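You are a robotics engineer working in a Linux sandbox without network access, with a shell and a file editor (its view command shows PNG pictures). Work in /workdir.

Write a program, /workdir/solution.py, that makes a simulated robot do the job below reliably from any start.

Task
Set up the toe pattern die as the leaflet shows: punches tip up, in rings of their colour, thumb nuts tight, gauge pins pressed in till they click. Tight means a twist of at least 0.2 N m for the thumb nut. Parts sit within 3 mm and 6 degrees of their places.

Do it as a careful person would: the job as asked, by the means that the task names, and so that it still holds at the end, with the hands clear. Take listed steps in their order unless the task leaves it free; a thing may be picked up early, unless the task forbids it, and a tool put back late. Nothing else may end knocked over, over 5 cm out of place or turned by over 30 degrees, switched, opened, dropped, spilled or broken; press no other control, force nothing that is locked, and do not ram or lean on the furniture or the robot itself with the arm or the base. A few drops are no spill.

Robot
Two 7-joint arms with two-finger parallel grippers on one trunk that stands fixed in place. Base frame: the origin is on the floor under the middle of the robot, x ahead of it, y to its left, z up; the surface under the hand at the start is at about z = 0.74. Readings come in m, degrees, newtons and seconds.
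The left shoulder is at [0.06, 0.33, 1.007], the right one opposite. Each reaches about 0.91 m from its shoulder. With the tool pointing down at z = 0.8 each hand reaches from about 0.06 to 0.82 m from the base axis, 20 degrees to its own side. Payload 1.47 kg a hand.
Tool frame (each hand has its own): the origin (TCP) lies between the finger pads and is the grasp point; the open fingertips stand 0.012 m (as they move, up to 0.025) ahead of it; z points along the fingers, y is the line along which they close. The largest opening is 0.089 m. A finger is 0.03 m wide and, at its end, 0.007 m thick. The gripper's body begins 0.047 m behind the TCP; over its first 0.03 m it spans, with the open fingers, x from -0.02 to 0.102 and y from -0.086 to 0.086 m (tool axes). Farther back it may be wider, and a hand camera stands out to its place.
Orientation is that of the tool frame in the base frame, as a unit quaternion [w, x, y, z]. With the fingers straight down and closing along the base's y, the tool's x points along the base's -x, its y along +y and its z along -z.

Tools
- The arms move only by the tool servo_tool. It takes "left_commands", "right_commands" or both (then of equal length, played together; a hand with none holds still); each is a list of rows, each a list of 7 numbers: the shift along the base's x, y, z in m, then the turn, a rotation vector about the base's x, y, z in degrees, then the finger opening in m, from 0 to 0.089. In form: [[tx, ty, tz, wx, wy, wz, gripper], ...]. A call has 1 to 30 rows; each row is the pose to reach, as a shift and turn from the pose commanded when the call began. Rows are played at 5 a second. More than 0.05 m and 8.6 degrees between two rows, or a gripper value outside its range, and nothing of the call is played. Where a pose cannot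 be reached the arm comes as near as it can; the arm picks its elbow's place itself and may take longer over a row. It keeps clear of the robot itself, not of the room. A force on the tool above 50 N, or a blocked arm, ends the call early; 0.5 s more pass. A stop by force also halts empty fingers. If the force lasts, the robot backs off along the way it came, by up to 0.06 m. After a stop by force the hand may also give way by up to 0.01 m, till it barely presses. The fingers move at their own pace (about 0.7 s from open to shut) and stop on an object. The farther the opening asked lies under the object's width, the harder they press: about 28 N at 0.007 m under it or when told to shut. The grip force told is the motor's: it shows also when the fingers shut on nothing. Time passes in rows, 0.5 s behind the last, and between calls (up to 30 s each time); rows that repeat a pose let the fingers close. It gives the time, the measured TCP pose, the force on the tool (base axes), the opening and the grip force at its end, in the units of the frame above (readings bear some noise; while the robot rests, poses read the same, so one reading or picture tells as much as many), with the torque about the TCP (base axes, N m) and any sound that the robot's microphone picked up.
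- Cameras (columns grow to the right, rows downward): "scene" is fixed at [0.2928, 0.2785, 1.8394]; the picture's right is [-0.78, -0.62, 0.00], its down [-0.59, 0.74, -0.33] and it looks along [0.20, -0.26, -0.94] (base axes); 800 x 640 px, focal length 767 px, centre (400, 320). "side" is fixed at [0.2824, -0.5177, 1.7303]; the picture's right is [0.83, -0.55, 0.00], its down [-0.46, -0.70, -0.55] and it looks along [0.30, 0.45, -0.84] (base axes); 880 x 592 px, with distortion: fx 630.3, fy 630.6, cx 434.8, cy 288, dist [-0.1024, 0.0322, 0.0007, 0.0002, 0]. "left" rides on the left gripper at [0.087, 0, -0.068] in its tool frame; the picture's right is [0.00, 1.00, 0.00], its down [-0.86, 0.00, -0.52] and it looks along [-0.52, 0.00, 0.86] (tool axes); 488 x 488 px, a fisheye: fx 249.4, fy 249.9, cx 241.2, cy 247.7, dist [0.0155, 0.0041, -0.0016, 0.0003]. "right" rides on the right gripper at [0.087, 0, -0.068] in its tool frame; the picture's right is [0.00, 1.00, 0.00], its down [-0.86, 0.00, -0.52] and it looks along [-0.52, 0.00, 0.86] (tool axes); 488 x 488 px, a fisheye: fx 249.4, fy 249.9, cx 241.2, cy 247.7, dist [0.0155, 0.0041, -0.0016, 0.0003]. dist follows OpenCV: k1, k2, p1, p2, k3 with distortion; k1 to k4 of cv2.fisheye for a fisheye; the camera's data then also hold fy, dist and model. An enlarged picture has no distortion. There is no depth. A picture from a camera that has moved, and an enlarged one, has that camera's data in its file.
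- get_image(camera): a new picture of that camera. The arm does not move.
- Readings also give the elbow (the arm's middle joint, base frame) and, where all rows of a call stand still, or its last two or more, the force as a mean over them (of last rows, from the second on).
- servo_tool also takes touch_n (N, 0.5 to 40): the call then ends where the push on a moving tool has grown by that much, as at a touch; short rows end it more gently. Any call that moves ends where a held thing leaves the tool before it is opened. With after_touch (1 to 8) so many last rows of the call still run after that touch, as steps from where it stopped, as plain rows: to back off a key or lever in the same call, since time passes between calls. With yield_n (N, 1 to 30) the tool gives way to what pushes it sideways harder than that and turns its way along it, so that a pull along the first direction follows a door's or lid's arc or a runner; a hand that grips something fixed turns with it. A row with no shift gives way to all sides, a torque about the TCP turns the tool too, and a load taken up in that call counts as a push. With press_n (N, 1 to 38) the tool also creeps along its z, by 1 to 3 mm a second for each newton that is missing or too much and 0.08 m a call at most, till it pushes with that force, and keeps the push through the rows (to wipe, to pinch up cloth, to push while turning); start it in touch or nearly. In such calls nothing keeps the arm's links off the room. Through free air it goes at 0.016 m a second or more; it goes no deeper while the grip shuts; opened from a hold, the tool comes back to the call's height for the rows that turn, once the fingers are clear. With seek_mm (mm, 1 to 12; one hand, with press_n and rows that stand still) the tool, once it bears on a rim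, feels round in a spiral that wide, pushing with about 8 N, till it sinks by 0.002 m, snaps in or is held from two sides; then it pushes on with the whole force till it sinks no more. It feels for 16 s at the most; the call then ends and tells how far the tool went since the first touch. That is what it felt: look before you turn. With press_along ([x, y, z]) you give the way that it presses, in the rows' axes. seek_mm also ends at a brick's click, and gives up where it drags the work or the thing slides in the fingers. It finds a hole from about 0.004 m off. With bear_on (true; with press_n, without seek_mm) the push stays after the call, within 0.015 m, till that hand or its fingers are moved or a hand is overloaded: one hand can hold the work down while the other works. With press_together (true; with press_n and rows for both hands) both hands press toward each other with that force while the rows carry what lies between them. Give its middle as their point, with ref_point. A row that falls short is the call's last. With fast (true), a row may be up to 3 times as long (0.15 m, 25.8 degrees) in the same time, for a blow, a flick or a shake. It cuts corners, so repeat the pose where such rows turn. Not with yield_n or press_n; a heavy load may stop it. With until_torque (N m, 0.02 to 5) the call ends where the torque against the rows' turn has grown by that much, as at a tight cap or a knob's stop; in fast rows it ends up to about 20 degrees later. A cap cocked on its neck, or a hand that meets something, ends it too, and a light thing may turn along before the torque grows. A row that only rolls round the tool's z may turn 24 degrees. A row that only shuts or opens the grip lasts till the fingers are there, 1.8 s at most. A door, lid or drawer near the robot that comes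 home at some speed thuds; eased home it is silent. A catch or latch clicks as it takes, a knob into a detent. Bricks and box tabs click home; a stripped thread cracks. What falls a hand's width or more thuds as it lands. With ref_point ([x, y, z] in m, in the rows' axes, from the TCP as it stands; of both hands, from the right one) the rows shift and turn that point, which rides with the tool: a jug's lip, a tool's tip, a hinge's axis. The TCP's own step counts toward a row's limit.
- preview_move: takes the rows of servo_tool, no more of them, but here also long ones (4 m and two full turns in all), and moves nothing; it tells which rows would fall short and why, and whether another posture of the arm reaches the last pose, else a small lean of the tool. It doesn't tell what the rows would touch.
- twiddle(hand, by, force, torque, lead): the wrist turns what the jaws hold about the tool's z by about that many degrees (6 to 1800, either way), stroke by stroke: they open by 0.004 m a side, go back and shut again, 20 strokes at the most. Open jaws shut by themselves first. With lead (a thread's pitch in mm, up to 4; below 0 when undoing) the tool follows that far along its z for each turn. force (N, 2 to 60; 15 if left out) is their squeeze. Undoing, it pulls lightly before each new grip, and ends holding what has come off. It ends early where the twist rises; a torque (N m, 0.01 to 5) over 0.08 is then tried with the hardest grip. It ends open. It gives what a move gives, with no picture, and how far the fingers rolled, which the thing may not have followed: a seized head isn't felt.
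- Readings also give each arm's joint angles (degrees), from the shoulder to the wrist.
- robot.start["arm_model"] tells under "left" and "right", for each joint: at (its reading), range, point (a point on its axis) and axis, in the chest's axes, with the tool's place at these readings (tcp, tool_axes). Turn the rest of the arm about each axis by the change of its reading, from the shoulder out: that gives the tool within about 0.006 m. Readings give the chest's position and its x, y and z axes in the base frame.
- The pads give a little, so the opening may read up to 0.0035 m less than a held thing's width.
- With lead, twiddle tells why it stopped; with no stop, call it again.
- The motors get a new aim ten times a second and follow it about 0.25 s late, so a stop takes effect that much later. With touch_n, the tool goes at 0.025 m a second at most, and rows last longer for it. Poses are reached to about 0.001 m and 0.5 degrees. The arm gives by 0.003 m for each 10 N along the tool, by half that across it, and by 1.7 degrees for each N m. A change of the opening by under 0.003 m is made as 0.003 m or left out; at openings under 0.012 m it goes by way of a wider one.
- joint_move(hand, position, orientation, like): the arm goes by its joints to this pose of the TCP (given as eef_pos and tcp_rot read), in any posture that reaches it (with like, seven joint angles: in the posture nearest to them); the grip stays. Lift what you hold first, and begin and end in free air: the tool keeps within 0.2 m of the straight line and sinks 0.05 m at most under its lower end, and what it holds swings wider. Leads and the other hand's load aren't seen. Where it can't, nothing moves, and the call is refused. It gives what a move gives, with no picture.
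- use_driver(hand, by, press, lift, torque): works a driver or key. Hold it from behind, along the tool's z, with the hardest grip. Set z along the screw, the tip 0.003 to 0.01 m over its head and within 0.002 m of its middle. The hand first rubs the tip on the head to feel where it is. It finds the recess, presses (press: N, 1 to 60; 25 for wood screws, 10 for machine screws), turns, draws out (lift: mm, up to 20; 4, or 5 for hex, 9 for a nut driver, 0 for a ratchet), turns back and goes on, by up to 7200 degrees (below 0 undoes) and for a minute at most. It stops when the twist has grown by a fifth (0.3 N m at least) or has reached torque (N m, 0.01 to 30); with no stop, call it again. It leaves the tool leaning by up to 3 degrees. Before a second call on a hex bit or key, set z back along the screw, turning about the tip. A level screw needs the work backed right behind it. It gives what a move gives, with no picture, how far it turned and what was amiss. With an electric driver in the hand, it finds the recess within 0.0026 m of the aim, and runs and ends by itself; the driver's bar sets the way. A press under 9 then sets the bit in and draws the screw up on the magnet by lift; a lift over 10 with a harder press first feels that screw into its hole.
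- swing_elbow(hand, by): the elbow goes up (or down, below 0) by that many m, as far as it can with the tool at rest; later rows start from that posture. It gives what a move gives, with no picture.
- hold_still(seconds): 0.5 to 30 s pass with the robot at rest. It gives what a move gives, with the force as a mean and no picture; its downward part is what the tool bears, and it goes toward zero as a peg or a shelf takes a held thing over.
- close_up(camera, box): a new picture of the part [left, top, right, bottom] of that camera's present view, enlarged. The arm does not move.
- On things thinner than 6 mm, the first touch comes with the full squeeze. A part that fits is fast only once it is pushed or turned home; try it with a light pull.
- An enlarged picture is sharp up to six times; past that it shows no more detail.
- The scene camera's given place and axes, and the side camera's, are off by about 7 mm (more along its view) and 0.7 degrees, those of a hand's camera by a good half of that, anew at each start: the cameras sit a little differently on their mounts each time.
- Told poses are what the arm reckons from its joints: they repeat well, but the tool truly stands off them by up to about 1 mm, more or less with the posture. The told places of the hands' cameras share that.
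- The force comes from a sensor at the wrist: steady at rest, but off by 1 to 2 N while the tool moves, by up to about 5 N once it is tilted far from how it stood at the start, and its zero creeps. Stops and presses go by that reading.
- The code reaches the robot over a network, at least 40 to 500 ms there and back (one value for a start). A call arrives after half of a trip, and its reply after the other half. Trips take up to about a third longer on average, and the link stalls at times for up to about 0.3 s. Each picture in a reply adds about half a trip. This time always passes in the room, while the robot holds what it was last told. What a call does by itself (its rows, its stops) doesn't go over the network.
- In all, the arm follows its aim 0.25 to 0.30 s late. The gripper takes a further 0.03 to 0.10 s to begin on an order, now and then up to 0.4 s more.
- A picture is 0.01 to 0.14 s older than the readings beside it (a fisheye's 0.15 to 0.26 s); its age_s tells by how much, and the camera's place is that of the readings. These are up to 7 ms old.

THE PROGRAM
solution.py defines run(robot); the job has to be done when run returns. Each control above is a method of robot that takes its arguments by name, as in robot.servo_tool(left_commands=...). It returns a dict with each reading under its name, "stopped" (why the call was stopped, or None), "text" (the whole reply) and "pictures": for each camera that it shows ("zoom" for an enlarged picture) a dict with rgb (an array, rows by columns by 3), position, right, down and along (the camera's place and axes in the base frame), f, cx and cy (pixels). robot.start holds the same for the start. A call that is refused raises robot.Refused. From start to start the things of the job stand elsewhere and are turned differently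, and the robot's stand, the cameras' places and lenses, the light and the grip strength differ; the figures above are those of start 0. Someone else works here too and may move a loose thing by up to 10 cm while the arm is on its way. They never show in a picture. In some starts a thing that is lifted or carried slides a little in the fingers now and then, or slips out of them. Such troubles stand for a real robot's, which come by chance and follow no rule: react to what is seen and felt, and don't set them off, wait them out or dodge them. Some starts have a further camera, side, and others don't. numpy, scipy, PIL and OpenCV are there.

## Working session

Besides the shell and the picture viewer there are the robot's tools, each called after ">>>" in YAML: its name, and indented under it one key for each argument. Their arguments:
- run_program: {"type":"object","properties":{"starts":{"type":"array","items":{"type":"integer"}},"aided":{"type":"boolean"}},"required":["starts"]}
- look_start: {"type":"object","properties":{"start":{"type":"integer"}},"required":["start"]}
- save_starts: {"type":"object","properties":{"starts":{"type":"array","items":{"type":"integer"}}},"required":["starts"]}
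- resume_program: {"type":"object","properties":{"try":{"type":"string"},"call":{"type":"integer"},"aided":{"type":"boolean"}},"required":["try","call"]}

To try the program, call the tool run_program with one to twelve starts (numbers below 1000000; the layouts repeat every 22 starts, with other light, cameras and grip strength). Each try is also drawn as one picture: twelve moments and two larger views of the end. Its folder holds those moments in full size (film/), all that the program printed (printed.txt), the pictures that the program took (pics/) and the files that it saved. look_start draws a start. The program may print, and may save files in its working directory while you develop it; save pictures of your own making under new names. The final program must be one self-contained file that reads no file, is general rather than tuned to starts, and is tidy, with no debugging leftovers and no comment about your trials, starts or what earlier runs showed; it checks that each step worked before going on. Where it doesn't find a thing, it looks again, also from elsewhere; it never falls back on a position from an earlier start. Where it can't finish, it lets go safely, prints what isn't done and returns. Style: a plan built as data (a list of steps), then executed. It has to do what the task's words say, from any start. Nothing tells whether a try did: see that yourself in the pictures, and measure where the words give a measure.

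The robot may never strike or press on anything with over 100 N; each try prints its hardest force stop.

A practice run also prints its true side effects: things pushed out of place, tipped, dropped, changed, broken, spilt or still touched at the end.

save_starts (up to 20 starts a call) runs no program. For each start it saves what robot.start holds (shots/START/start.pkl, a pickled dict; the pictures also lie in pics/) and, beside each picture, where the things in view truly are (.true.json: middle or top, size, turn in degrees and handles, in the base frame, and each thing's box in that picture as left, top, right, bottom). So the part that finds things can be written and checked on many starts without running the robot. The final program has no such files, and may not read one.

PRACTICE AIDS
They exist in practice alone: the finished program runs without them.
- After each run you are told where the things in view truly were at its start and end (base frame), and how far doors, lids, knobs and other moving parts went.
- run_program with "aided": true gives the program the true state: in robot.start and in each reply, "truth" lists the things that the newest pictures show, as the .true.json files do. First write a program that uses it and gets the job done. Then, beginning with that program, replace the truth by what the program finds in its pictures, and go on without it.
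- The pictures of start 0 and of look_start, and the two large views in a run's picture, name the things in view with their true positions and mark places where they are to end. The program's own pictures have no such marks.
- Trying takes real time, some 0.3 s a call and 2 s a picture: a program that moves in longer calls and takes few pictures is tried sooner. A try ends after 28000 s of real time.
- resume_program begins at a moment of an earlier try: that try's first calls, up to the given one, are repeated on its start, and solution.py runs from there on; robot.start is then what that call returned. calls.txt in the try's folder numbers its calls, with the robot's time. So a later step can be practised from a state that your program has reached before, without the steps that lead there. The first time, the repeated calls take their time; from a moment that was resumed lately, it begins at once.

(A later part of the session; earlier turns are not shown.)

```bash
cd /workdir && cat src/p3_arm.py src/p4_search.py
```

```text
# ---------------------------------------------------------------- the arms

class Setback(Exception):
    """Something went wrong that a new attempt may mend."""


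class Impasse(Exception):
    """The job cannot go on."""


def pose_of(aim):
    return tool_pose(aim[:3], *aim[3:])


class Linkage:
    """An arm's joints, to foresee where its elbow goes: the arm follows a path with the least joint motion."""

    def __init__(self, start, side):
        model = start["arm_model"][side]
        self.chest = rigid(np.transpose(start["chest axes"]), 1000 * np.array(start["chest position"]))
        self.points, self.rest = 1000 * np.array(model["point"]), np.array(model["at"])
        self.axes = np.array(model["axis"]) / np.linalg.norm(model["axis"], axis=1, keepdims=True)
        self.tool = rigid(np.transpose(model["tool_axes"]), 1000 * np.array(model["tcp"]))

    def place(self, joints):
        """The joints' points and axes, and the tool's pose."""
        link, points, axes = self.chest, [], []
        for point, axis, angle in zip(self.points, self.axes, joints - self.rest):
            points.append(apply(link, point))
            axes.append(link[:3, :3] @ axis)
            link = link @ at(*point) @ motion(np.r_[0, 0, 0, axis * angle]) @ at(*-point)
        return np.array(points), np.array(axes), link @ self.tool

    def follow(self, joints, goal, swing=0.0):
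        """The joints with the tool brought to a nearby goal, and the elbow swung round by about swing."""
        for turn in (swing, 0):
            points, axes, tool = self.place(joints)
            slopes = np.hstack([np.cross(axes, tool[:3, 3] - points) / 300, axes]).T
            error = np.r_[(goal[:3, 3] - tool[:3, 3]) / 300, cv2.Rodrigues(goal[:3, :3] @ tool[:3, :3].T)[0].ravel()]
            step = slopes.T @ np.linalg.solve(slopes @ slopes.T + 1e-4 * np.eye(6), error)
            free = np.linalg.svd(slopes)[2][-1]
            joints = joints + np.degrees(step) + turn * np.sign(np.linalg.det([*slopes, free])) * free
        return joints

    def swings(self, joints, pose):
        """Ways to other postures that hold the tool at the pose, each as a list of postures a short swing apart."""
        for swing in (-12, 12):
            way = [joints]
            for _ in range(7):
                way.append(self.follow(self.follow(way[-1], pose, swing), pose, swing))
                if (abs(way[-1]) > 170).any():
                    break
                yield way[1:]

    def excess(self, joints, poses, wall):
        """How far, on the way through the poses, the elbow nears the wall, the wrist the bench or a joint its stop."""
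        worst = -np.inf
        for pose in poses:
            joints = self.follow(joints, pose)
            points, axes, _ = self.place(joints)
            worst = max(worst, points[3, 1] + 65 * abs(axes[3, 1]) + 62 - wall, TABLE + 100 - points[4, 2],
                        *(abs(joints[[0, 2]]) - 80) / 2)
        return worst


class Arm:
    """One arm with its gripper and camera. Its aim is the commanded (x, y, z, heading, lean, roll)."""

    CAMERA = (86.5, 0, -67.6)

    def __init__(self, robot, side):
        self.robot, self.side = robot, side
        self.outward = 1 if side == "left" else -1
        self.shoulder = np.array([60, 330 * self.outward, 1007])
        self.linkage = Linkage(robot.start, side)
        self.heard = ""
        self.read(robot.start)
        self.take_aim()
        self.opening = self.gap
        self.correction, self.offsets = np.eye(4), []
        self.lens = self.view(robot.start["pictures"][side]).picture
        self.mount = inverse(self.pose) @ View(self.lens).told
        self.load, self.hold, self.span = None, None, 0.0

    def read(self, reply):
        w, x, y, z = reply[self.side + "_tcp_rot"]
        self.pose = rigid(Rotation.from_quat([x, y, z, w]).as_matrix(), 1000 * np.array(reply[self.side + "_eef_pos"]))
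        self.gap = 1000 * reply[self.side + "_finger_gap"]
        self.joints = np.array(reply[self.side + "_joint angles"])
        self.force = np.array(reply[self.side + "_wrist_force"])
        self.stopped = reply.get("stopped") or ("out of reach" if "out of reach" in reply.get("text", "") else "")
        self.heard += str(reply.get("heard") or "")

    # ---- where it can go

    @property
    def aimed(self):
        return pose_of(self.aim)

    def take_aim(self):
        """Takes the measured pose for the commanded one, till readings at rest in free air tell better."""
        self.aim = self.coordinates(self.pose, self.bearing(self.pose) + self.outward * self.joints[6])
        self.readings = 0

    def bearing(self, pose):
        return np.degrees(np.arctan2(pose[..., 1, 3] - self.shoulder[1], pose[..., 0, 3] - self.shoulder[0]))

    def coordinates(self, tool, near=None):
        """A tool pose as an aim, with the heading wound so that the wrist stays within its range."""
        near = self.bearing(tool) if near is None else near
        heading, lean, roll = attitude_of(tool)
        return np.r_[tool[:3, 3], near + wrapped(heading - near), lean, roll]

    def winding(self, tool):
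        return abs(wrapped(heading_of(tool) - self.bearing(tool)))

    def spare_reach(self, tool, lift=0.0):
        axis = tool[..., :3, 2]
        wrist = tool[..., :3, 3] + (0, 0, lift) - 246.8 * axis - self.shoulder
        along = (wrist * axis).sum(-1)
        return 641 - np.hypot(along, np.linalg.norm(np.cross(wrist, axis), axis=-1) - 76)

    def wrist_bend(self, tool):
        """Roughly how far the wrist is from bending over backward, where it would have to flip."""
        way = tool[..., :2, 3] - self.shoulder[:2]
        away, axis = np.linalg.norm(way, axis=-1), tool[..., :2, 2]
        forward, sideways = (axis * way).sum(-1) / away, abs(axis[..., 0] * way[..., 1] - axis[..., 1] * way[..., 0]) / away
        return away / 8 - 19 - 1.35 * np.degrees(np.arcsin(forward)) + 0.3 * np.degrees(np.arcsin(sideways))

    @property
    def twisted(self):
        return self.joints[5] < -10 or (abs(self.joints[[0, 2, 4]]) > 105).any()

    def drawn_in(self, tool):
        """The tool pose, brought toward the shoulder till it is well within reach."""
        inward = np.r_[self.shoulder[:2] - tool[:2, 3], 0]
        for share in np.arange(0, 0.5, 0.004):
            if self.spare_reach(shifted(tool, share * inward)) > 2:
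                break
        return shifted(tool, share * inward)

    def course(self, poses, stride):
        """Aims at most stride apart that lead from the present aim through the poses."""
        aims = [self.aim]
        for pose in poses:
            goal = self.coordinates(pose)
            change = goal - aims[-1]
            count = max(np.linalg.norm(change[:3]) / stride, abs(change[3:]).sum() / 8, 1)
            aims += list(np.linspace(aims[-1], goal, int(np.ceil(count - 1e-6)) + 1)[1:])
        return aims[1:]

    def route(self, poses, stride):
        """The poses of a course, kept within reach."""
        return [self.drawn_in(pose_of(aim)) for aim in self.course(poses, stride)]

    # ---- moving

    def play(self, aims, **options):
        """Runs through the aims in one call. Tells whether it got there; only what options ask for may stop it."""
        start, back = self.aim, self.aimed[:3, :3].T
        rows = [[*(aim[:3] - start[:3]) / 1000,
                 *Rotation.from_matrix(pose_of(aim)[:3, :3] @ back).as_rotvec(degrees=True),
                 min(self.opening, 89) / 1000] for aim in aims]
        self.read(self.robot.servo_tool(**{self.side + "_commands": np.array(rows).tolist()}, **options))
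        self.aim, way = aims[-1], aims[-1] - start
        touched = "touch_n" in options and "as was asked" in self.stopped
        if touched:
            self.aim = start + way * ((self.pose[:3, 3] - start[:3]) @ way[:3]) / (way[:3] @ way[:3] + 1e-9)
        elif self.stopped:
            self.take_aim()
        if self.load and self.gap < 0.45 * self.span:
            thing, self.load = self.load, None
            thing.pose = self.pose @ self.hold
            raise Setback(f"the {thing.kind} slipped out of the fingers")
        if self.stopped and not touched:
            raise Setback(f"the {self.side} arm was stopped: {self.stopped}")
        return not touched

    def move(self, *poses, opening=None, stride=40, rest=2):
        """Goes through the poses in free air."""
        self.opening = self.opening if opening is None else opening
        aims = self.course(poses, stride)
        aims += aims[-1:] * rest
        while aims:
            count = 30 if np.ptp([aim[3] for aim in [self.aim] + aims[:30]]) < 140 else 20
            self.play(aims[:count])
            aims = aims[count:]
        if rest:
            error = self.coordinates(self.pose, self.aim[3]) - self.aim
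            if self.readings and np.linalg.norm(error[:3]) > 6:
                self.take_aim()
                raise Setback(f"the {self.side} arm fell short of its aim")
            self.readings += 1
            self.aim = self.aim + error / min(self.readings, 6)

    def feel(self, pose, force, stride=2.5):
        """Goes straight to the pose, or till it touches with that force. Tells whether it got there."""
        aims = self.course([pose], max(stride, np.linalg.norm(pose[:3, 3] - self.aim[:3]) / 28))
        return self.play(aims + aims[-1:], touch_n=force)

    def wipe(self, shift):
        """Goes by a level shift while it presses down."""
        self.play([self.aim] * 3 + self.course([shifted(self.aimed, shift)], 3), press_n=12, press_along=[0, 0, -1])
        self.take_aim()

    def push(self, point, goal, force):
        """Pushes a point (in the tool's frame) down to the goal, with that force at most. Tells whether it clicked.

        The arm yields sideways under load, so each step steers back.
        """
        self.heard, unloaded = "", self.force[2]
        for _ in range(45):
            x, y, z = goal - apply(self.pose, point)
            if self.heard or z > 0 or self.force[2] - unloaded > force:
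                break
            self.play([self.aim + (x, y, -2, 0, 0, 0)] * 2)
        clicked = "snap" in self.heard or "click" in self.heard
        self.move(self.pose, rest=0)
        return clicked

    def grip(self, opening):
        self.opening = opening
        self.play([self.aim] * 3)

    def seize(self, thing, width):
        """Shuts the fingers on a thing of that width and holds it. Tells whether it was there."""
        self.grip(0)
        if abs(self.gap + 1 - width) > 3:
            return False
        self.load, self.hold, self.span = thing, inverse(self.pose) @ thing.pose, self.gap
        self.hold[1, 3] -= apply(self.hold, (0, 0, thing.shape.height / 2))[1]
        return True

    def release(self):
        self.load = None
        self.grip(release_gap(self.gap))

    def screw(self, degrees, torque):
        """Turns a nut by strokes. Gives the twist at which that ended: the torque, what the grip bore, or none."""
        self.read(self.robot.twiddle(hand=self.side, by=degrees, torque=torque, lead=np.copysign(PITCH, degrees).item()))
        self.take_aim()
        self.opening = self.gap
        borne = re.search(r"at about ([\d.]+) N m", self.stopped)
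        return torque if "rose to the torque" in self.stopped else float(borne[1]) if borne else 0.0

    def take_posture(self, pose, joints):
        x, y, z, w = Rotation.from_matrix(pose[:3, :3]).as_quat().tolist()
        self.read(self.robot.joint_move(hand=self.side, position=(pose[:3, 3] / 1000).tolist(),
                                        orientation=[w, x, y, z], like=joints.tolist()))
        self.aim = self.coordinates(pose, self.aim[3])

    def unwind(self, pose):
        """Goes to a pose in open space, where it takes its easiest posture."""
        with suppress(Setback):
            self.move(rigid(self.aimed[:3, :3], pose[:3, 3]))
        self.take_posture(pose, np.array([0, -29, 9, 143, 0, 35, 10]))
        self.take_aim()

    def mind_posture(self, route, wall):
        """Swings the elbow first where the route would wind the arm up, or take it to the wall or the bench."""
        linkage, here = self.linkage, self.drawn_in(raised(self.aimed, 15))
        excess = linkage.excess(self.joints, route, wall)
        if excess < 0:
            return
        rated = [(linkage.excess(way[-1], route, wall) + len(way), way) for way in linkage.swings(self.joints, here)]
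        least, way = min([(excess - 3, [])] + rated, key=lambda pair: pair[0])
        if least - len(way) > max(28, linkage.excess(self.joints, [here], wall) + 5):
            raise Setback(f"the {self.side} arm has no clear way there")
        for joints in way:
            self.take_posture(here, joints)

    def unlock_elbow(self):
        """Bends an elbow that has come straight, which moves of the tool alone cannot do."""
        if self.joints[3] < 20:
            self.take_posture(self.drawn_in(raised(self.pose, 40)), self.joints + (0, -20, 0, 45, 0, -20, 0))

    # ---- looking

    @property
    def eye(self):
        return self.pose @ self.mount @ self.correction

    def view(self, picture):
        """A picture from the hand's camera, whose told place is brought into line with the tool's readings."""
        self.offsets.append(picture["position"] - apply(self.pose, self.CAMERA) / 1000)
        screens = [(self.pose, low - 0.5, high + 0.5) for low, high in hand_boxes(self.gap)[:-3]]
        return View(dict(picture, position=picture["position"] - np.median(self.offsets, axis=0)), self.correction, screens)

    def look(self):
        return self.view(self.robot.get_image(camera=self.side)["pictures"][self.side])

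    def zoom(self, shape, pose, margin):
        """An enlarged picture of where a shape at that pose would show."""
        corners = apply(pose, box_points(shape.low - margin, shape.high + margin, 40))
        whole = View(self.lens)
        pixels = whole.pixels(apply(inverse(self.eye), corners))
        low, high = np.clip(pixels.min(0), 30, whole.size - 70), np.clip(pixels.max(0), 70, whole.size - 30)
        grow = np.maximum(40 - (high - low), 0) / 2
        reply = self.robot.close_up(camera=self.side, box=[int(v) for v in (*(low - grow), *(high + grow))])
        return self.view(reply["pictures"]["zoom"])


# ---------------------------------------------------------------- finding a part that fell

SEARCH = 76

# A way to rest: a stance at any of some yaws, the tilts that uneven ground may add, and how finely it is sought.
Way = namedtuple("Way", "stance yaws tilts spacing")


def ways_to_rest(kind):
    def both_ways(*angles):
        return (0, *angles, *np.negative(angles))

    if kind in PLATES:
        return [Way(UPRIGHT, range(0, 180, 3), list(product(both_ways(3, 6, 9, 12, 16, 22), both_ways(8, 16, 24))), 4)]
    upright, slants = Way(UPRIGHT, [0], [(0, 0)], 1), range(0, 360, 24)
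    if kind in STANDING_IN_BLOCK:
        lying = Way(LYING, range(0, 360, 10), list(product([0], both_ways(4, 10, 17, 25, 33))), 2)
        return [upright, Way(LEANING, slants, [(0, 0)], 2), lying] + [upright._replace(stance=FLIPPED)] * (kind not in RINGS)
    ways = [upright] + [Way(stance, slants, [(0, 0)], 2) for stance in (28, 56, LYING)]
    return ways + [way._replace(stance=FLIPPED - way.stance) for way in ways[:3] if kind == "thumb nut"]


def resting_poses(shape, yaw, way, places, relief):
    """For each place (x, y), the pose with the shape's middle there and as low as the relief lets it sink."""
    turns = np.array([at(yaw=yaw) @ motion((0, 0, 0, *tilt, 0)) @ tipped(way.stance) @ at(z=-shape.height / 2) for tilt in way.tilts])
    bearings = np.array([apply(turn, shape.bearings[:1 if way.stance == LEANING else None]) for turn in turns], np.float32)
    ground = relief[cell_of(places[:, None] + bearings[0, :, :2])]
    heights = np.array([(ground - points[:, 2]).max(1) for points in bearings])
    lowest = (heights.T + 0.02 * abs(np.array(way.tilts)).sum(1)).argmin(1)
    poses = turns[lowest]
    poses[:, :3, 3] += np.column_stack([places, heights[lowest, np.arange(len(places))]])
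    return poses


def edge_scores(view, grain, shape, poses):
    """How well the outline at each of some poses, which are much alike, lies along edges."""
    middle = poses[len(poses) // 2]
    eye = apply(inverse(middle), view.pose[:3, 3])
    curves = [shape.outline(eye), shape.streaks(eye)] if shape.slender and stance_of(middle) == LYING else [shape.outline(eye)]
    points, tangents = (a[::1 + len(a) // 70] for a in joined(curves))
    _, normals = view.trace(apply(middle, points), tangents @ middle[:3, :3].T)
    local = (inverse(view.pose) @ poses).astype(np.float32)
    pixels = view.pixels(points.astype(np.float32) @ local[:, :3, :3].transpose(0, 2, 1) + local[:, None, :3, 3])
    return alignment(grain, pixels, normals).mean(1)


def likely_poses(shape, way, views, place, relief):
    """The poses near the place in which the shape may best rest in that way, going by the edges in the views."""
    offsets = np.stack(np.mgrid[-SEARCH:SEARCH + 1:way.spacing, -SEARCH:SEARCH + 1:way.spacing], -1)
    blurs = [0.25 * way.spacing / view.pixel_size(np.r_[place, TABLE]) for view in views]
    grains = [np.pad(cv2.GaussianBlur(view.grain, None, blur)[1:-1, 1:-1], ((1, 1), (1, 1), (0, 0)))
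              for view, blur in zip(views, blurs)]
    rated = []
    for yaw in way.yaws:
        poses = resting_poses(shape, yaw, way, place + offsets.reshape(-1, 2), relief).reshape(*offsets.shape[:2], 4, 4)
        patch, score = 17 if len(way.yaws) == 1 else 39, 0
        for view, grain in zip(views, grains):
            scores = np.zeros(offsets.shape[:2], np.float32)
            for row, column in product(range(0, len(scores), patch), repeat=2):
                part = np.s_[row:row + patch, column:column + patch]
                scores[part].flat = edge_scores(view, grain, shape, poses[part].reshape(-1, 4, 4))
            score = score + scores + 2 * cv2.dilate(scores, np.ones((3, 3)))
        peaks = score == cv2.dilate(score, np.ones((9, 9)))
        rated += [(score[peaks][k], poses[peaks][k]) for k in np.argsort(-score[peaks])[:6]]
    return [pose for _, pose in sorted(rated, key=lambda pair: -pair[0])[:14 if way.stance == LYING or len(way.tilts) > 1 else 6]]


def settled(shape, views, guess):
    """A guessed pose made to fit the views. A part that rests level keeps its height."""
    if isinstance(shape, Slab):
        return fit(views, shape, guess, (3, 3, 4, 4, 5, 5), (4, 4, 0, 0, 0, 2), (0, 0, 4, 3, 8, 0)).pose
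    slanted, turns = abs(tilt_of(guess) - stance_of(guess)) > 2, 10 < tilt_of(guess) < 170
    searches = [(2.5, 4, 0, 0, 0, 12) if shape.slender and stance_of(guess) == LYING else (2, 2, 0, 0, 0, 6 * turns)]
    searches += [(2, 0, 2, 0, 14, 12)] * bool(slanted and not shape.slender)
    return fit(views, shape, guess, (3, 3, 0.1 + 4 * slanted, 0, 0.2 + 5 * slanted, 5 * turns), *searches).pose


def likeliest(views, shape, poses):
    """The likeness and the pose of that one of the poses which the views, as far as they see it, bear out best."""
    def rating(pose):
        shares = [view.sees(apply(pose, line((0, 0, 0), (0, 0, shape.height), 9)[0])).mean() for view in views]
        return np.dot(shares, [likeness(view, shape, pose) for view in views]) / max(sum(shares), 0.65 * len(views))

    return max(((rating(pose), pose) for pose in poses), key=lambda pair: pair[0])


def end_for_end(shape, pose):
    return pose @ motion((0, 0, shape.height, 180, 0, 0))
```

```bash
cd /workdir && cat src/p4_bench.py
```

```text
# ---------------------------------------------------------------- what is on the bench

BERTH = 6


class Thing:
    """A thing on the bench. Doubt is how far its pose may be off; step is the one for which it was set in place."""

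    def __init__(self, kind, pose, doubt=0.0, astray=False):
        self.kind, self.pose, self.doubt, self.astray = kind, pose, doubt, astray
        self.step, self.fast, self.misses = None, False, 0

    @property
    def shape(self):
        return SHAPES[self.kind]

    @property
    def centre(self):
        return apply(self.pose, (0, 0, self.shape.height / 2))


@lru_cache(maxsize=None)
def hand_points(gap):
    """Points on the gripper, and the berth that each is given."""
    points = np.vstack([box_points(low, high, 3 if high[2] > -5 else 12) for low, high in hand_boxes(gap)])
    return points, BERTH * ramp(-points[:, 2], 0, 50)


@lru_cache(maxsize=None)
def surface_points(kind):
    shape = SHAPES[kind]
    if isinstance(shape, Slab):
        return box_points(shape.low, shape.high, 1.4)
    return np.vstack([circle(0, 0, z, radius, 64)[0] for start, end in zip(shape.corners, shape.corners[1:])
                      for z, radius in np.linspace(start, end, 2 + int(np.linalg.norm(end - start)))])


@lru_cache(maxsize=None)
def edge_points(kind):
    """The points of a thing that may show as edges."""
    shape, points = SHAPES[kind], surface_points(kind)
    return points[((points == shape.low) | (points == shape.high)).sum(1) > 1] if isinstance(shape, Slab) else points


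def levelled(pose, z):
    return at(*pose[:2, 3], z, yaw_of(pose))


class Bench:
    """The things as they were last seen, and the looks that find them. The bench's bounds count from the die."""

    LEFT_WALL, RIGHT_END, BACK_WALL = 595, -600, 355

    def __init__(self, things=()):
        self.things, self.holes = list(things), set()
        self.tried, self.mirages = [], []

    def all(self, *kinds):
        return [thing for thing in self.things if thing.kind in kinds]

    def one(self, kind):
        return next(iter(self.all(kind)), None)

    def loose(self, *kinds):
        return [thing for thing in self.all(*kinds) if not thing.step]

    def lacks(self, *kinds):
        return any(len(self.all(kind)) < max(1, sum(step.kind == kind for step in PLAN)) for kind in kinds)

    def forget(self, things):
        self.things = [thing for thing in self.things if thing not in things]

    def dismiss(self, thing):
        """Forgets a part that was not there, and doubts later sightings of it at that place."""
        self.forget([thing])
        self.mirages.append(thing.centre)

    def middle(self):
        """The die's place (x, y); till it is found, the rightmost place that it may have."""
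        return self.one("die").pose[:2, 3] if self.one("die") else np.array([640, -120])

    def handy(self):
        """A place that both hands reach with ease."""
        return at(500, self.middle()[1])

    def lies_on(self, thing, kind):
        under = self.one(kind)
        return bool(under) and (abs(apply(inverse(under.pose), thing.pose[:3, 3])[:2]) < under.shape.high[:2]).all()

    def in_block(self, thing):
        return thing.kind in STANDING_IN_BLOCK and self.lies_on(thing, "block") and thing.pose[2, 3] < TABLE + 10

    # ---- room

    def relief(self):
        """The height of the bench, with all on it but the leaflet, in each cell."""
        heights = np.full(BENCH.shape[:2], TABLE, np.float32)
        for thing in self.things:
            if thing.kind != "leaflet":
                points = apply(thing.pose, surface_points(thing.kind))
                np.maximum.at(heights, cell_of(points), points[:, 2])
        return heights

    def room(self, points, berth, skip, plenty):
        """The least room round the points, as far as it lies between none and plenty."""
        least, (x, y, z) = plenty, points.T.copy()
        for thing in self.things:
            if least > 0 and thing not in skip:
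                low, high = thing.shape.low, thing.shape.high
                middle = apply(thing.pose, (low + high) / 2)
                half = abs(thing.pose[:3, :3]) @ (high - low) / 2 + least + BERTH + thing.doubt
                near = (z < middle[2] + half[2]) & (abs(x - middle[0]) < half[0]) & (abs(y - middle[1]) < half[1])
                if near.any():
                    distances = thing.shape.distance(apply(inverse(thing.pose), points[near])) - berth[near]
                    least = min(least, distances.min() - thing.doubt)
        return least

    def clearance(self, tool, gap, skip=(), plenty=3):
        """The least room round the gripper, as far as it lies between none and plenty."""
        points, berth = hand_points(round(gap))
        points = apply(tool, points)
        walls = self.middle() + (self.BACK_WALL, self.LEFT_WALL) - (points[:, 0].max(), points[:, 1].max())
        return self.room(points, berth, skip, min(plenty, *walls, (points[:, 2] - TABLE - berth).min()))

    # ---- looking

    def screened(self, view, thing):
        """The view, told of the other things that may hide this one."""
        others = [(other.pose, other.shape.low, other.shape.high) for other in self.things
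                  if other is not thing and other.kind not in ("leaflet", "lug")]
        return View(view.picture, inverse(view.told) @ view.pose, view.screens + others)

    def hushed(self, view, thing=None):
        """The screened view, with the edges of the other things taken out of its grain."""
        view = self.screened(view, thing)
        points = np.vstack([apply(other.pose, edge_points(other.kind)) for other in self.things
                            if other is not thing and other.kind != "leaflet"])
        free = np.ones(view.rgb.shape[:2], np.uint8)
        free[tuple(np.round(view.project(points[view.sees(points)])).astype(int).T[::-1])] = 0
        view.grain[cv2.distanceTransform(free, cv2.DIST_L2, 3) < view.picture["f"] / (view.pose[2, 3] - TABLE)] = 0
        return view

    def close_view(self, arm, thing, margin):
        return self.screened(arm.zoom(thing.shape, thing.pose, margin), thing)

    def measure(self, arm, thing, doubts, *searches):
        return fit([self.close_view(arm, thing, 6 + max(searches[0][:3]))], thing.shape, thing.pose, doubts, *searches)

    def free_cells(self, *kinds):
        """The cells of the top view that lie on the bench, in front of the leaflet and off things of these kinds."""
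        x, y = np.moveaxis(BENCH - self.middle(), -1, 0)
        free = (y < self.LEFT_WALL) & (y > self.RIGHT_END) & (x < self.BACK_WALL)
        for thing in self.all("leaflet", *kinds):
            local = apply(inverse(thing.pose), np.dstack([BENCH, np.full(x.shape, TABLE)]))[..., :2]
            free &= ~((local > thing.shape.low[:2]) & (local < thing.shape.high[:2])).all(-1)
        return free

    def find_slab(self, kind, hue, heights, views, allowed):
        """Adds the likeliest slab of that kind and hue, lying at one of the heights."""
        shape, fits = SHAPES[kind], []
        for z in heights:
            for guess in TopView(views, z + shape.height).slabs(shape, hue, z, allowed):
                found = fit([nearest_view(views, guess)], shape, guess, (10, 10, 1, 0.3, 0.3, 5), (10, 10, 0, 0, 0, 5))
                fits.append((found.support, levelled(found.pose, z)))
        support, pose = max(fits, key=lambda pair: pair[0], default=(0, None))
        if support > 0.35:
            self.things.append(Thing(kind, pose, 2))

    def find_leaflet(self, views):
        fits = [fit([view], SHAPES["leaflet"], self.one("die").pose @ at(145), (30, 30, 1, 0.5, 1, 6),
                    (55, 70, 0, 0, 0, 12)) for view in views]
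        best = max(fits, key=lambda found: found.support * found.shown)
        if best.support > 0.5:
            self.forget(self.all("leaflet"))
            self.things.append(Thing("leaflet", levelled(best.pose, TABLE), 6))

    def find_plates(self, views):
        for kind, hue in PLATES.items():
            if not self.one(kind):
                self.find_slab(kind, hue, (TABLE + 20, TABLE), views, self.free_cells("die", "block"))
        if self.one("backing plate") and not self.one("rack"):
            rack = levelled(self.one("backing plate").pose, TABLE)
            self.things += [Thing("rack", rack), Thing("rail", rack @ at(0, 67)), Thing("rail", rack @ at(0, -67))]

    def find_rings(self, arms, views):
        """Finds the springs and nuts from where the hands are."""
        allowed, spots = self.free_cells("block", "punch holder", *LYING_LOOSE), []
        for view in views:
            spots += [spot for spot in TopView([view], TABLE + 12).spots("yellow", allowed)
                      if all(np.linalg.norm(spot - other) > 15 for other in spots)]
        for spot in spots:
            guess = at(*spot, TABLE)
            arm = arms[views.index(nearest_view(views, guess))]
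            view = self.screened(arm.zoom(SHAPES["thumb nut"], guess, 14), None)
            fits = {kind: fit([view], SHAPES[kind], guess, (10, 10, 0.5, 0.3, 0.3, 0), (14, 14, 0, 0, 0, 0))
                    for kind in LYING_LOOSE}
            kind = max(fits, key=lambda kind: fits[kind].support)
            if fits[kind].support > 0.5 and all(apart(other.pose, fits[kind].pose) > 15
                                                for other in self.all(*LYING_LOOSE)):
                self.things.append(Thing(kind, levelled(fits[kind].pose, TABLE), 1.5))

    def follow_block(self, arm):
        """Measures the block anew and moves what stands in it along. Gives the picture."""
        block = self.one("block")
        view = arm.zoom(Slab(120, 200, 65), block.pose, 8)
        found = fit([view], block.shape, block.pose, (5, 5, 0.5, 0.2, 0.2, 3), (8, 8, 0, 0, 0, 3))
        if found.support < 0.5:
            raise Setback("the block is not where it was")
        change = levelled(found.pose, found.pose[2, 3]) @ inverse(block.pose)
        for thing in [thing for thing in self.things if self.lies_on(thing, "block")]:
            thing.pose, thing.doubt = change @ thing.pose, 0.5
        return view

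    def stock_block(self, arm):
        """Tells what stands in each hole of the block, from where the hand is."""
        view, block = self.follow_block(arm), self.one("block")
        wood = np.median(view.colours(apply(block.pose, [(x + 12, y + 14, 18) for x, y in SLOTS])), axis=0)
        sightings = []
        for foot in self.vacant([block.pose @ at(*slot, SLOT_FLOOR) for slot in SLOTS], STANDING_IN_BLOCK):
            body = np.median(view.colours(apply(foot, line((0, 0, 22), (0, 0, 32), 9)[0])), axis=0) / wood
            size = "medium" if body.max() < 0.3 else "large" if body[2] < 0.45 * body[0] else "small"
            punch, pin = Thing(size + " punch", foot, 0.5), Thing("gauge pin", foot, 0.5)
            close = [self.close_view(arm, pin, 8)]
            upright = fit(close, punch.shape, foot, (1, 1, 0.3, 1, 1, 0), (1.5, 1.5, 0, 0, 0, 0))
            # A pin is top-heavy and may lean in its hole.
            leaning = fit(close, pin.shape, foot, (5, 5, 0.3, 5, 5, 0), (9, 9, 0, 0, 0, 0), (1.5, 1.5, 0, 8, 8, 0))
            if tilt_of(leaning.pose) > 3:
                pin.pose, pin.doubt = leaning.pose, 2
            sightings.append(max((upright.support, punch), (leaning.support * (apart(leaning.pose, foot) < 3), pin),
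                                 key=lambda pair: pair[0]))
        for support, thing in sorted(sightings, key=lambda pair: -pair[0]):
            if support > 0.5 and self.lacks(thing.kind):
                self.things.append(thing)

    def beat(self, place):
        """Places (x, y) from which to search the whole bench: those near the given one first, and again at the end."""
        grid = place + 1.8 * SEARCH * np.array(list(product(range(-9, 10), repeat=2)))
        x, y = (grid - self.middle()).T
        grid = grid[(grid[:, 0] > 200) & (x < 220) & (y < self.LEFT_WALL + 20) & (y > self.RIGHT_END - 20)]
        places = sorted(grid, key=lambda other: np.linalg.norm(other - place))
        return places + [other + 20 for other in places[:9]]

    def vacant(self, poses, kinds):
        return [pose for pose in poses if all(apart(pose, at(*other.centre)) > 8 for other in self.all(*kinds))]

    def sockets(self, kind):
        """The poses in free holes or on studs into which a part of that kind may have fallen."""
        die, block, handling = self.one("die").pose @ STUD_LINE, self.one("block"), HANDLING[kind]
        heights = np.arange(handling.seat, (handling.mouth if handling.push else handling.rest) + 1, 2)
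        places = PATTERN if kind in RINGS else [step.place for step in PLAN if step.kind == kind]
        poses = [die @ at(*place, z) for place, z in product(places, heights)]
        if kind not in STANDING_IN_BLOCK:
            return self.vacant(poses, [kind])
        return self.vacant(poses + [block.pose @ at(*slot, SLOT_FLOOR) for slot in SLOTS if block], STANDING_IN_BLOCK)

    def sightings(self, kind, views, guesses):
        """What the views make of guesses at where a lost part is, the likeliest first, as (score, thing)."""
        shape, sockets, relief, rated = SHAPES[kind], self.sockets(kind), self.relief(), []
        alike = [other for other in self.all(*HANDLING) if type(other.shape) is type(shape)]
        for guess in guesses:
            score, pose = likeliest(views, shape, [guess, settled(shape, views, guess)])
            ground = relief[cell_of(apply(pose, shape.bearings))].max()
            if kind in PLATES and tilt_of(pose) < 2.5 and abs(pose[2, 3] - ground) < 3:
                pose = levelled(pose, ground)
            thing = Thing(kind, pose, 1, astray=True)
            if all(other.shape.distance(apply(inverse(other.pose), thing.centre)) > 0 for other in alike):
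                socketed = any(apart(pose, socket) < 3 for socket in sockets) and tilt_of(pose) < 3
                doubted = sum(np.linalg.norm(thing.centre - mirage) < 5 for mirage in self.mirages)
                rated.append((score * (1.5 if socketed else 1) - 0.08 * doubted, thing))
        return sorted(rated, key=lambda pair: -pair[0])

    def leads(self, kind, views, place, bar):
        """The few likeliest sightings of a lost part round a place (x, y) that score over the bar."""
        relief = cv2.dilate(self.relief(), np.ones((5, 5) if kind in PLATES else (1, 1)))
        guesses = [pose for way in ways_to_rest(kind) for pose in likely_poses(SHAPES[kind], way, views, place, relief)]
        guesses += [pose for pose in self.sockets(kind) if apart(pose, at(*place)) < SEARCH]
        leads = []
        for score, thing in self.sightings(kind, views, guesses):
            if score > bar and all(np.linalg.norm(thing.centre - lead.centre) > 6 for lead in leads):
                leads.append(thing)
        return leads[:4]


def nearest_view(views, pose):
    return min(views, key=lambda view: apart(view.pose, pose) - 300 * view.sees(pose[None, :3, 3])[0])
```

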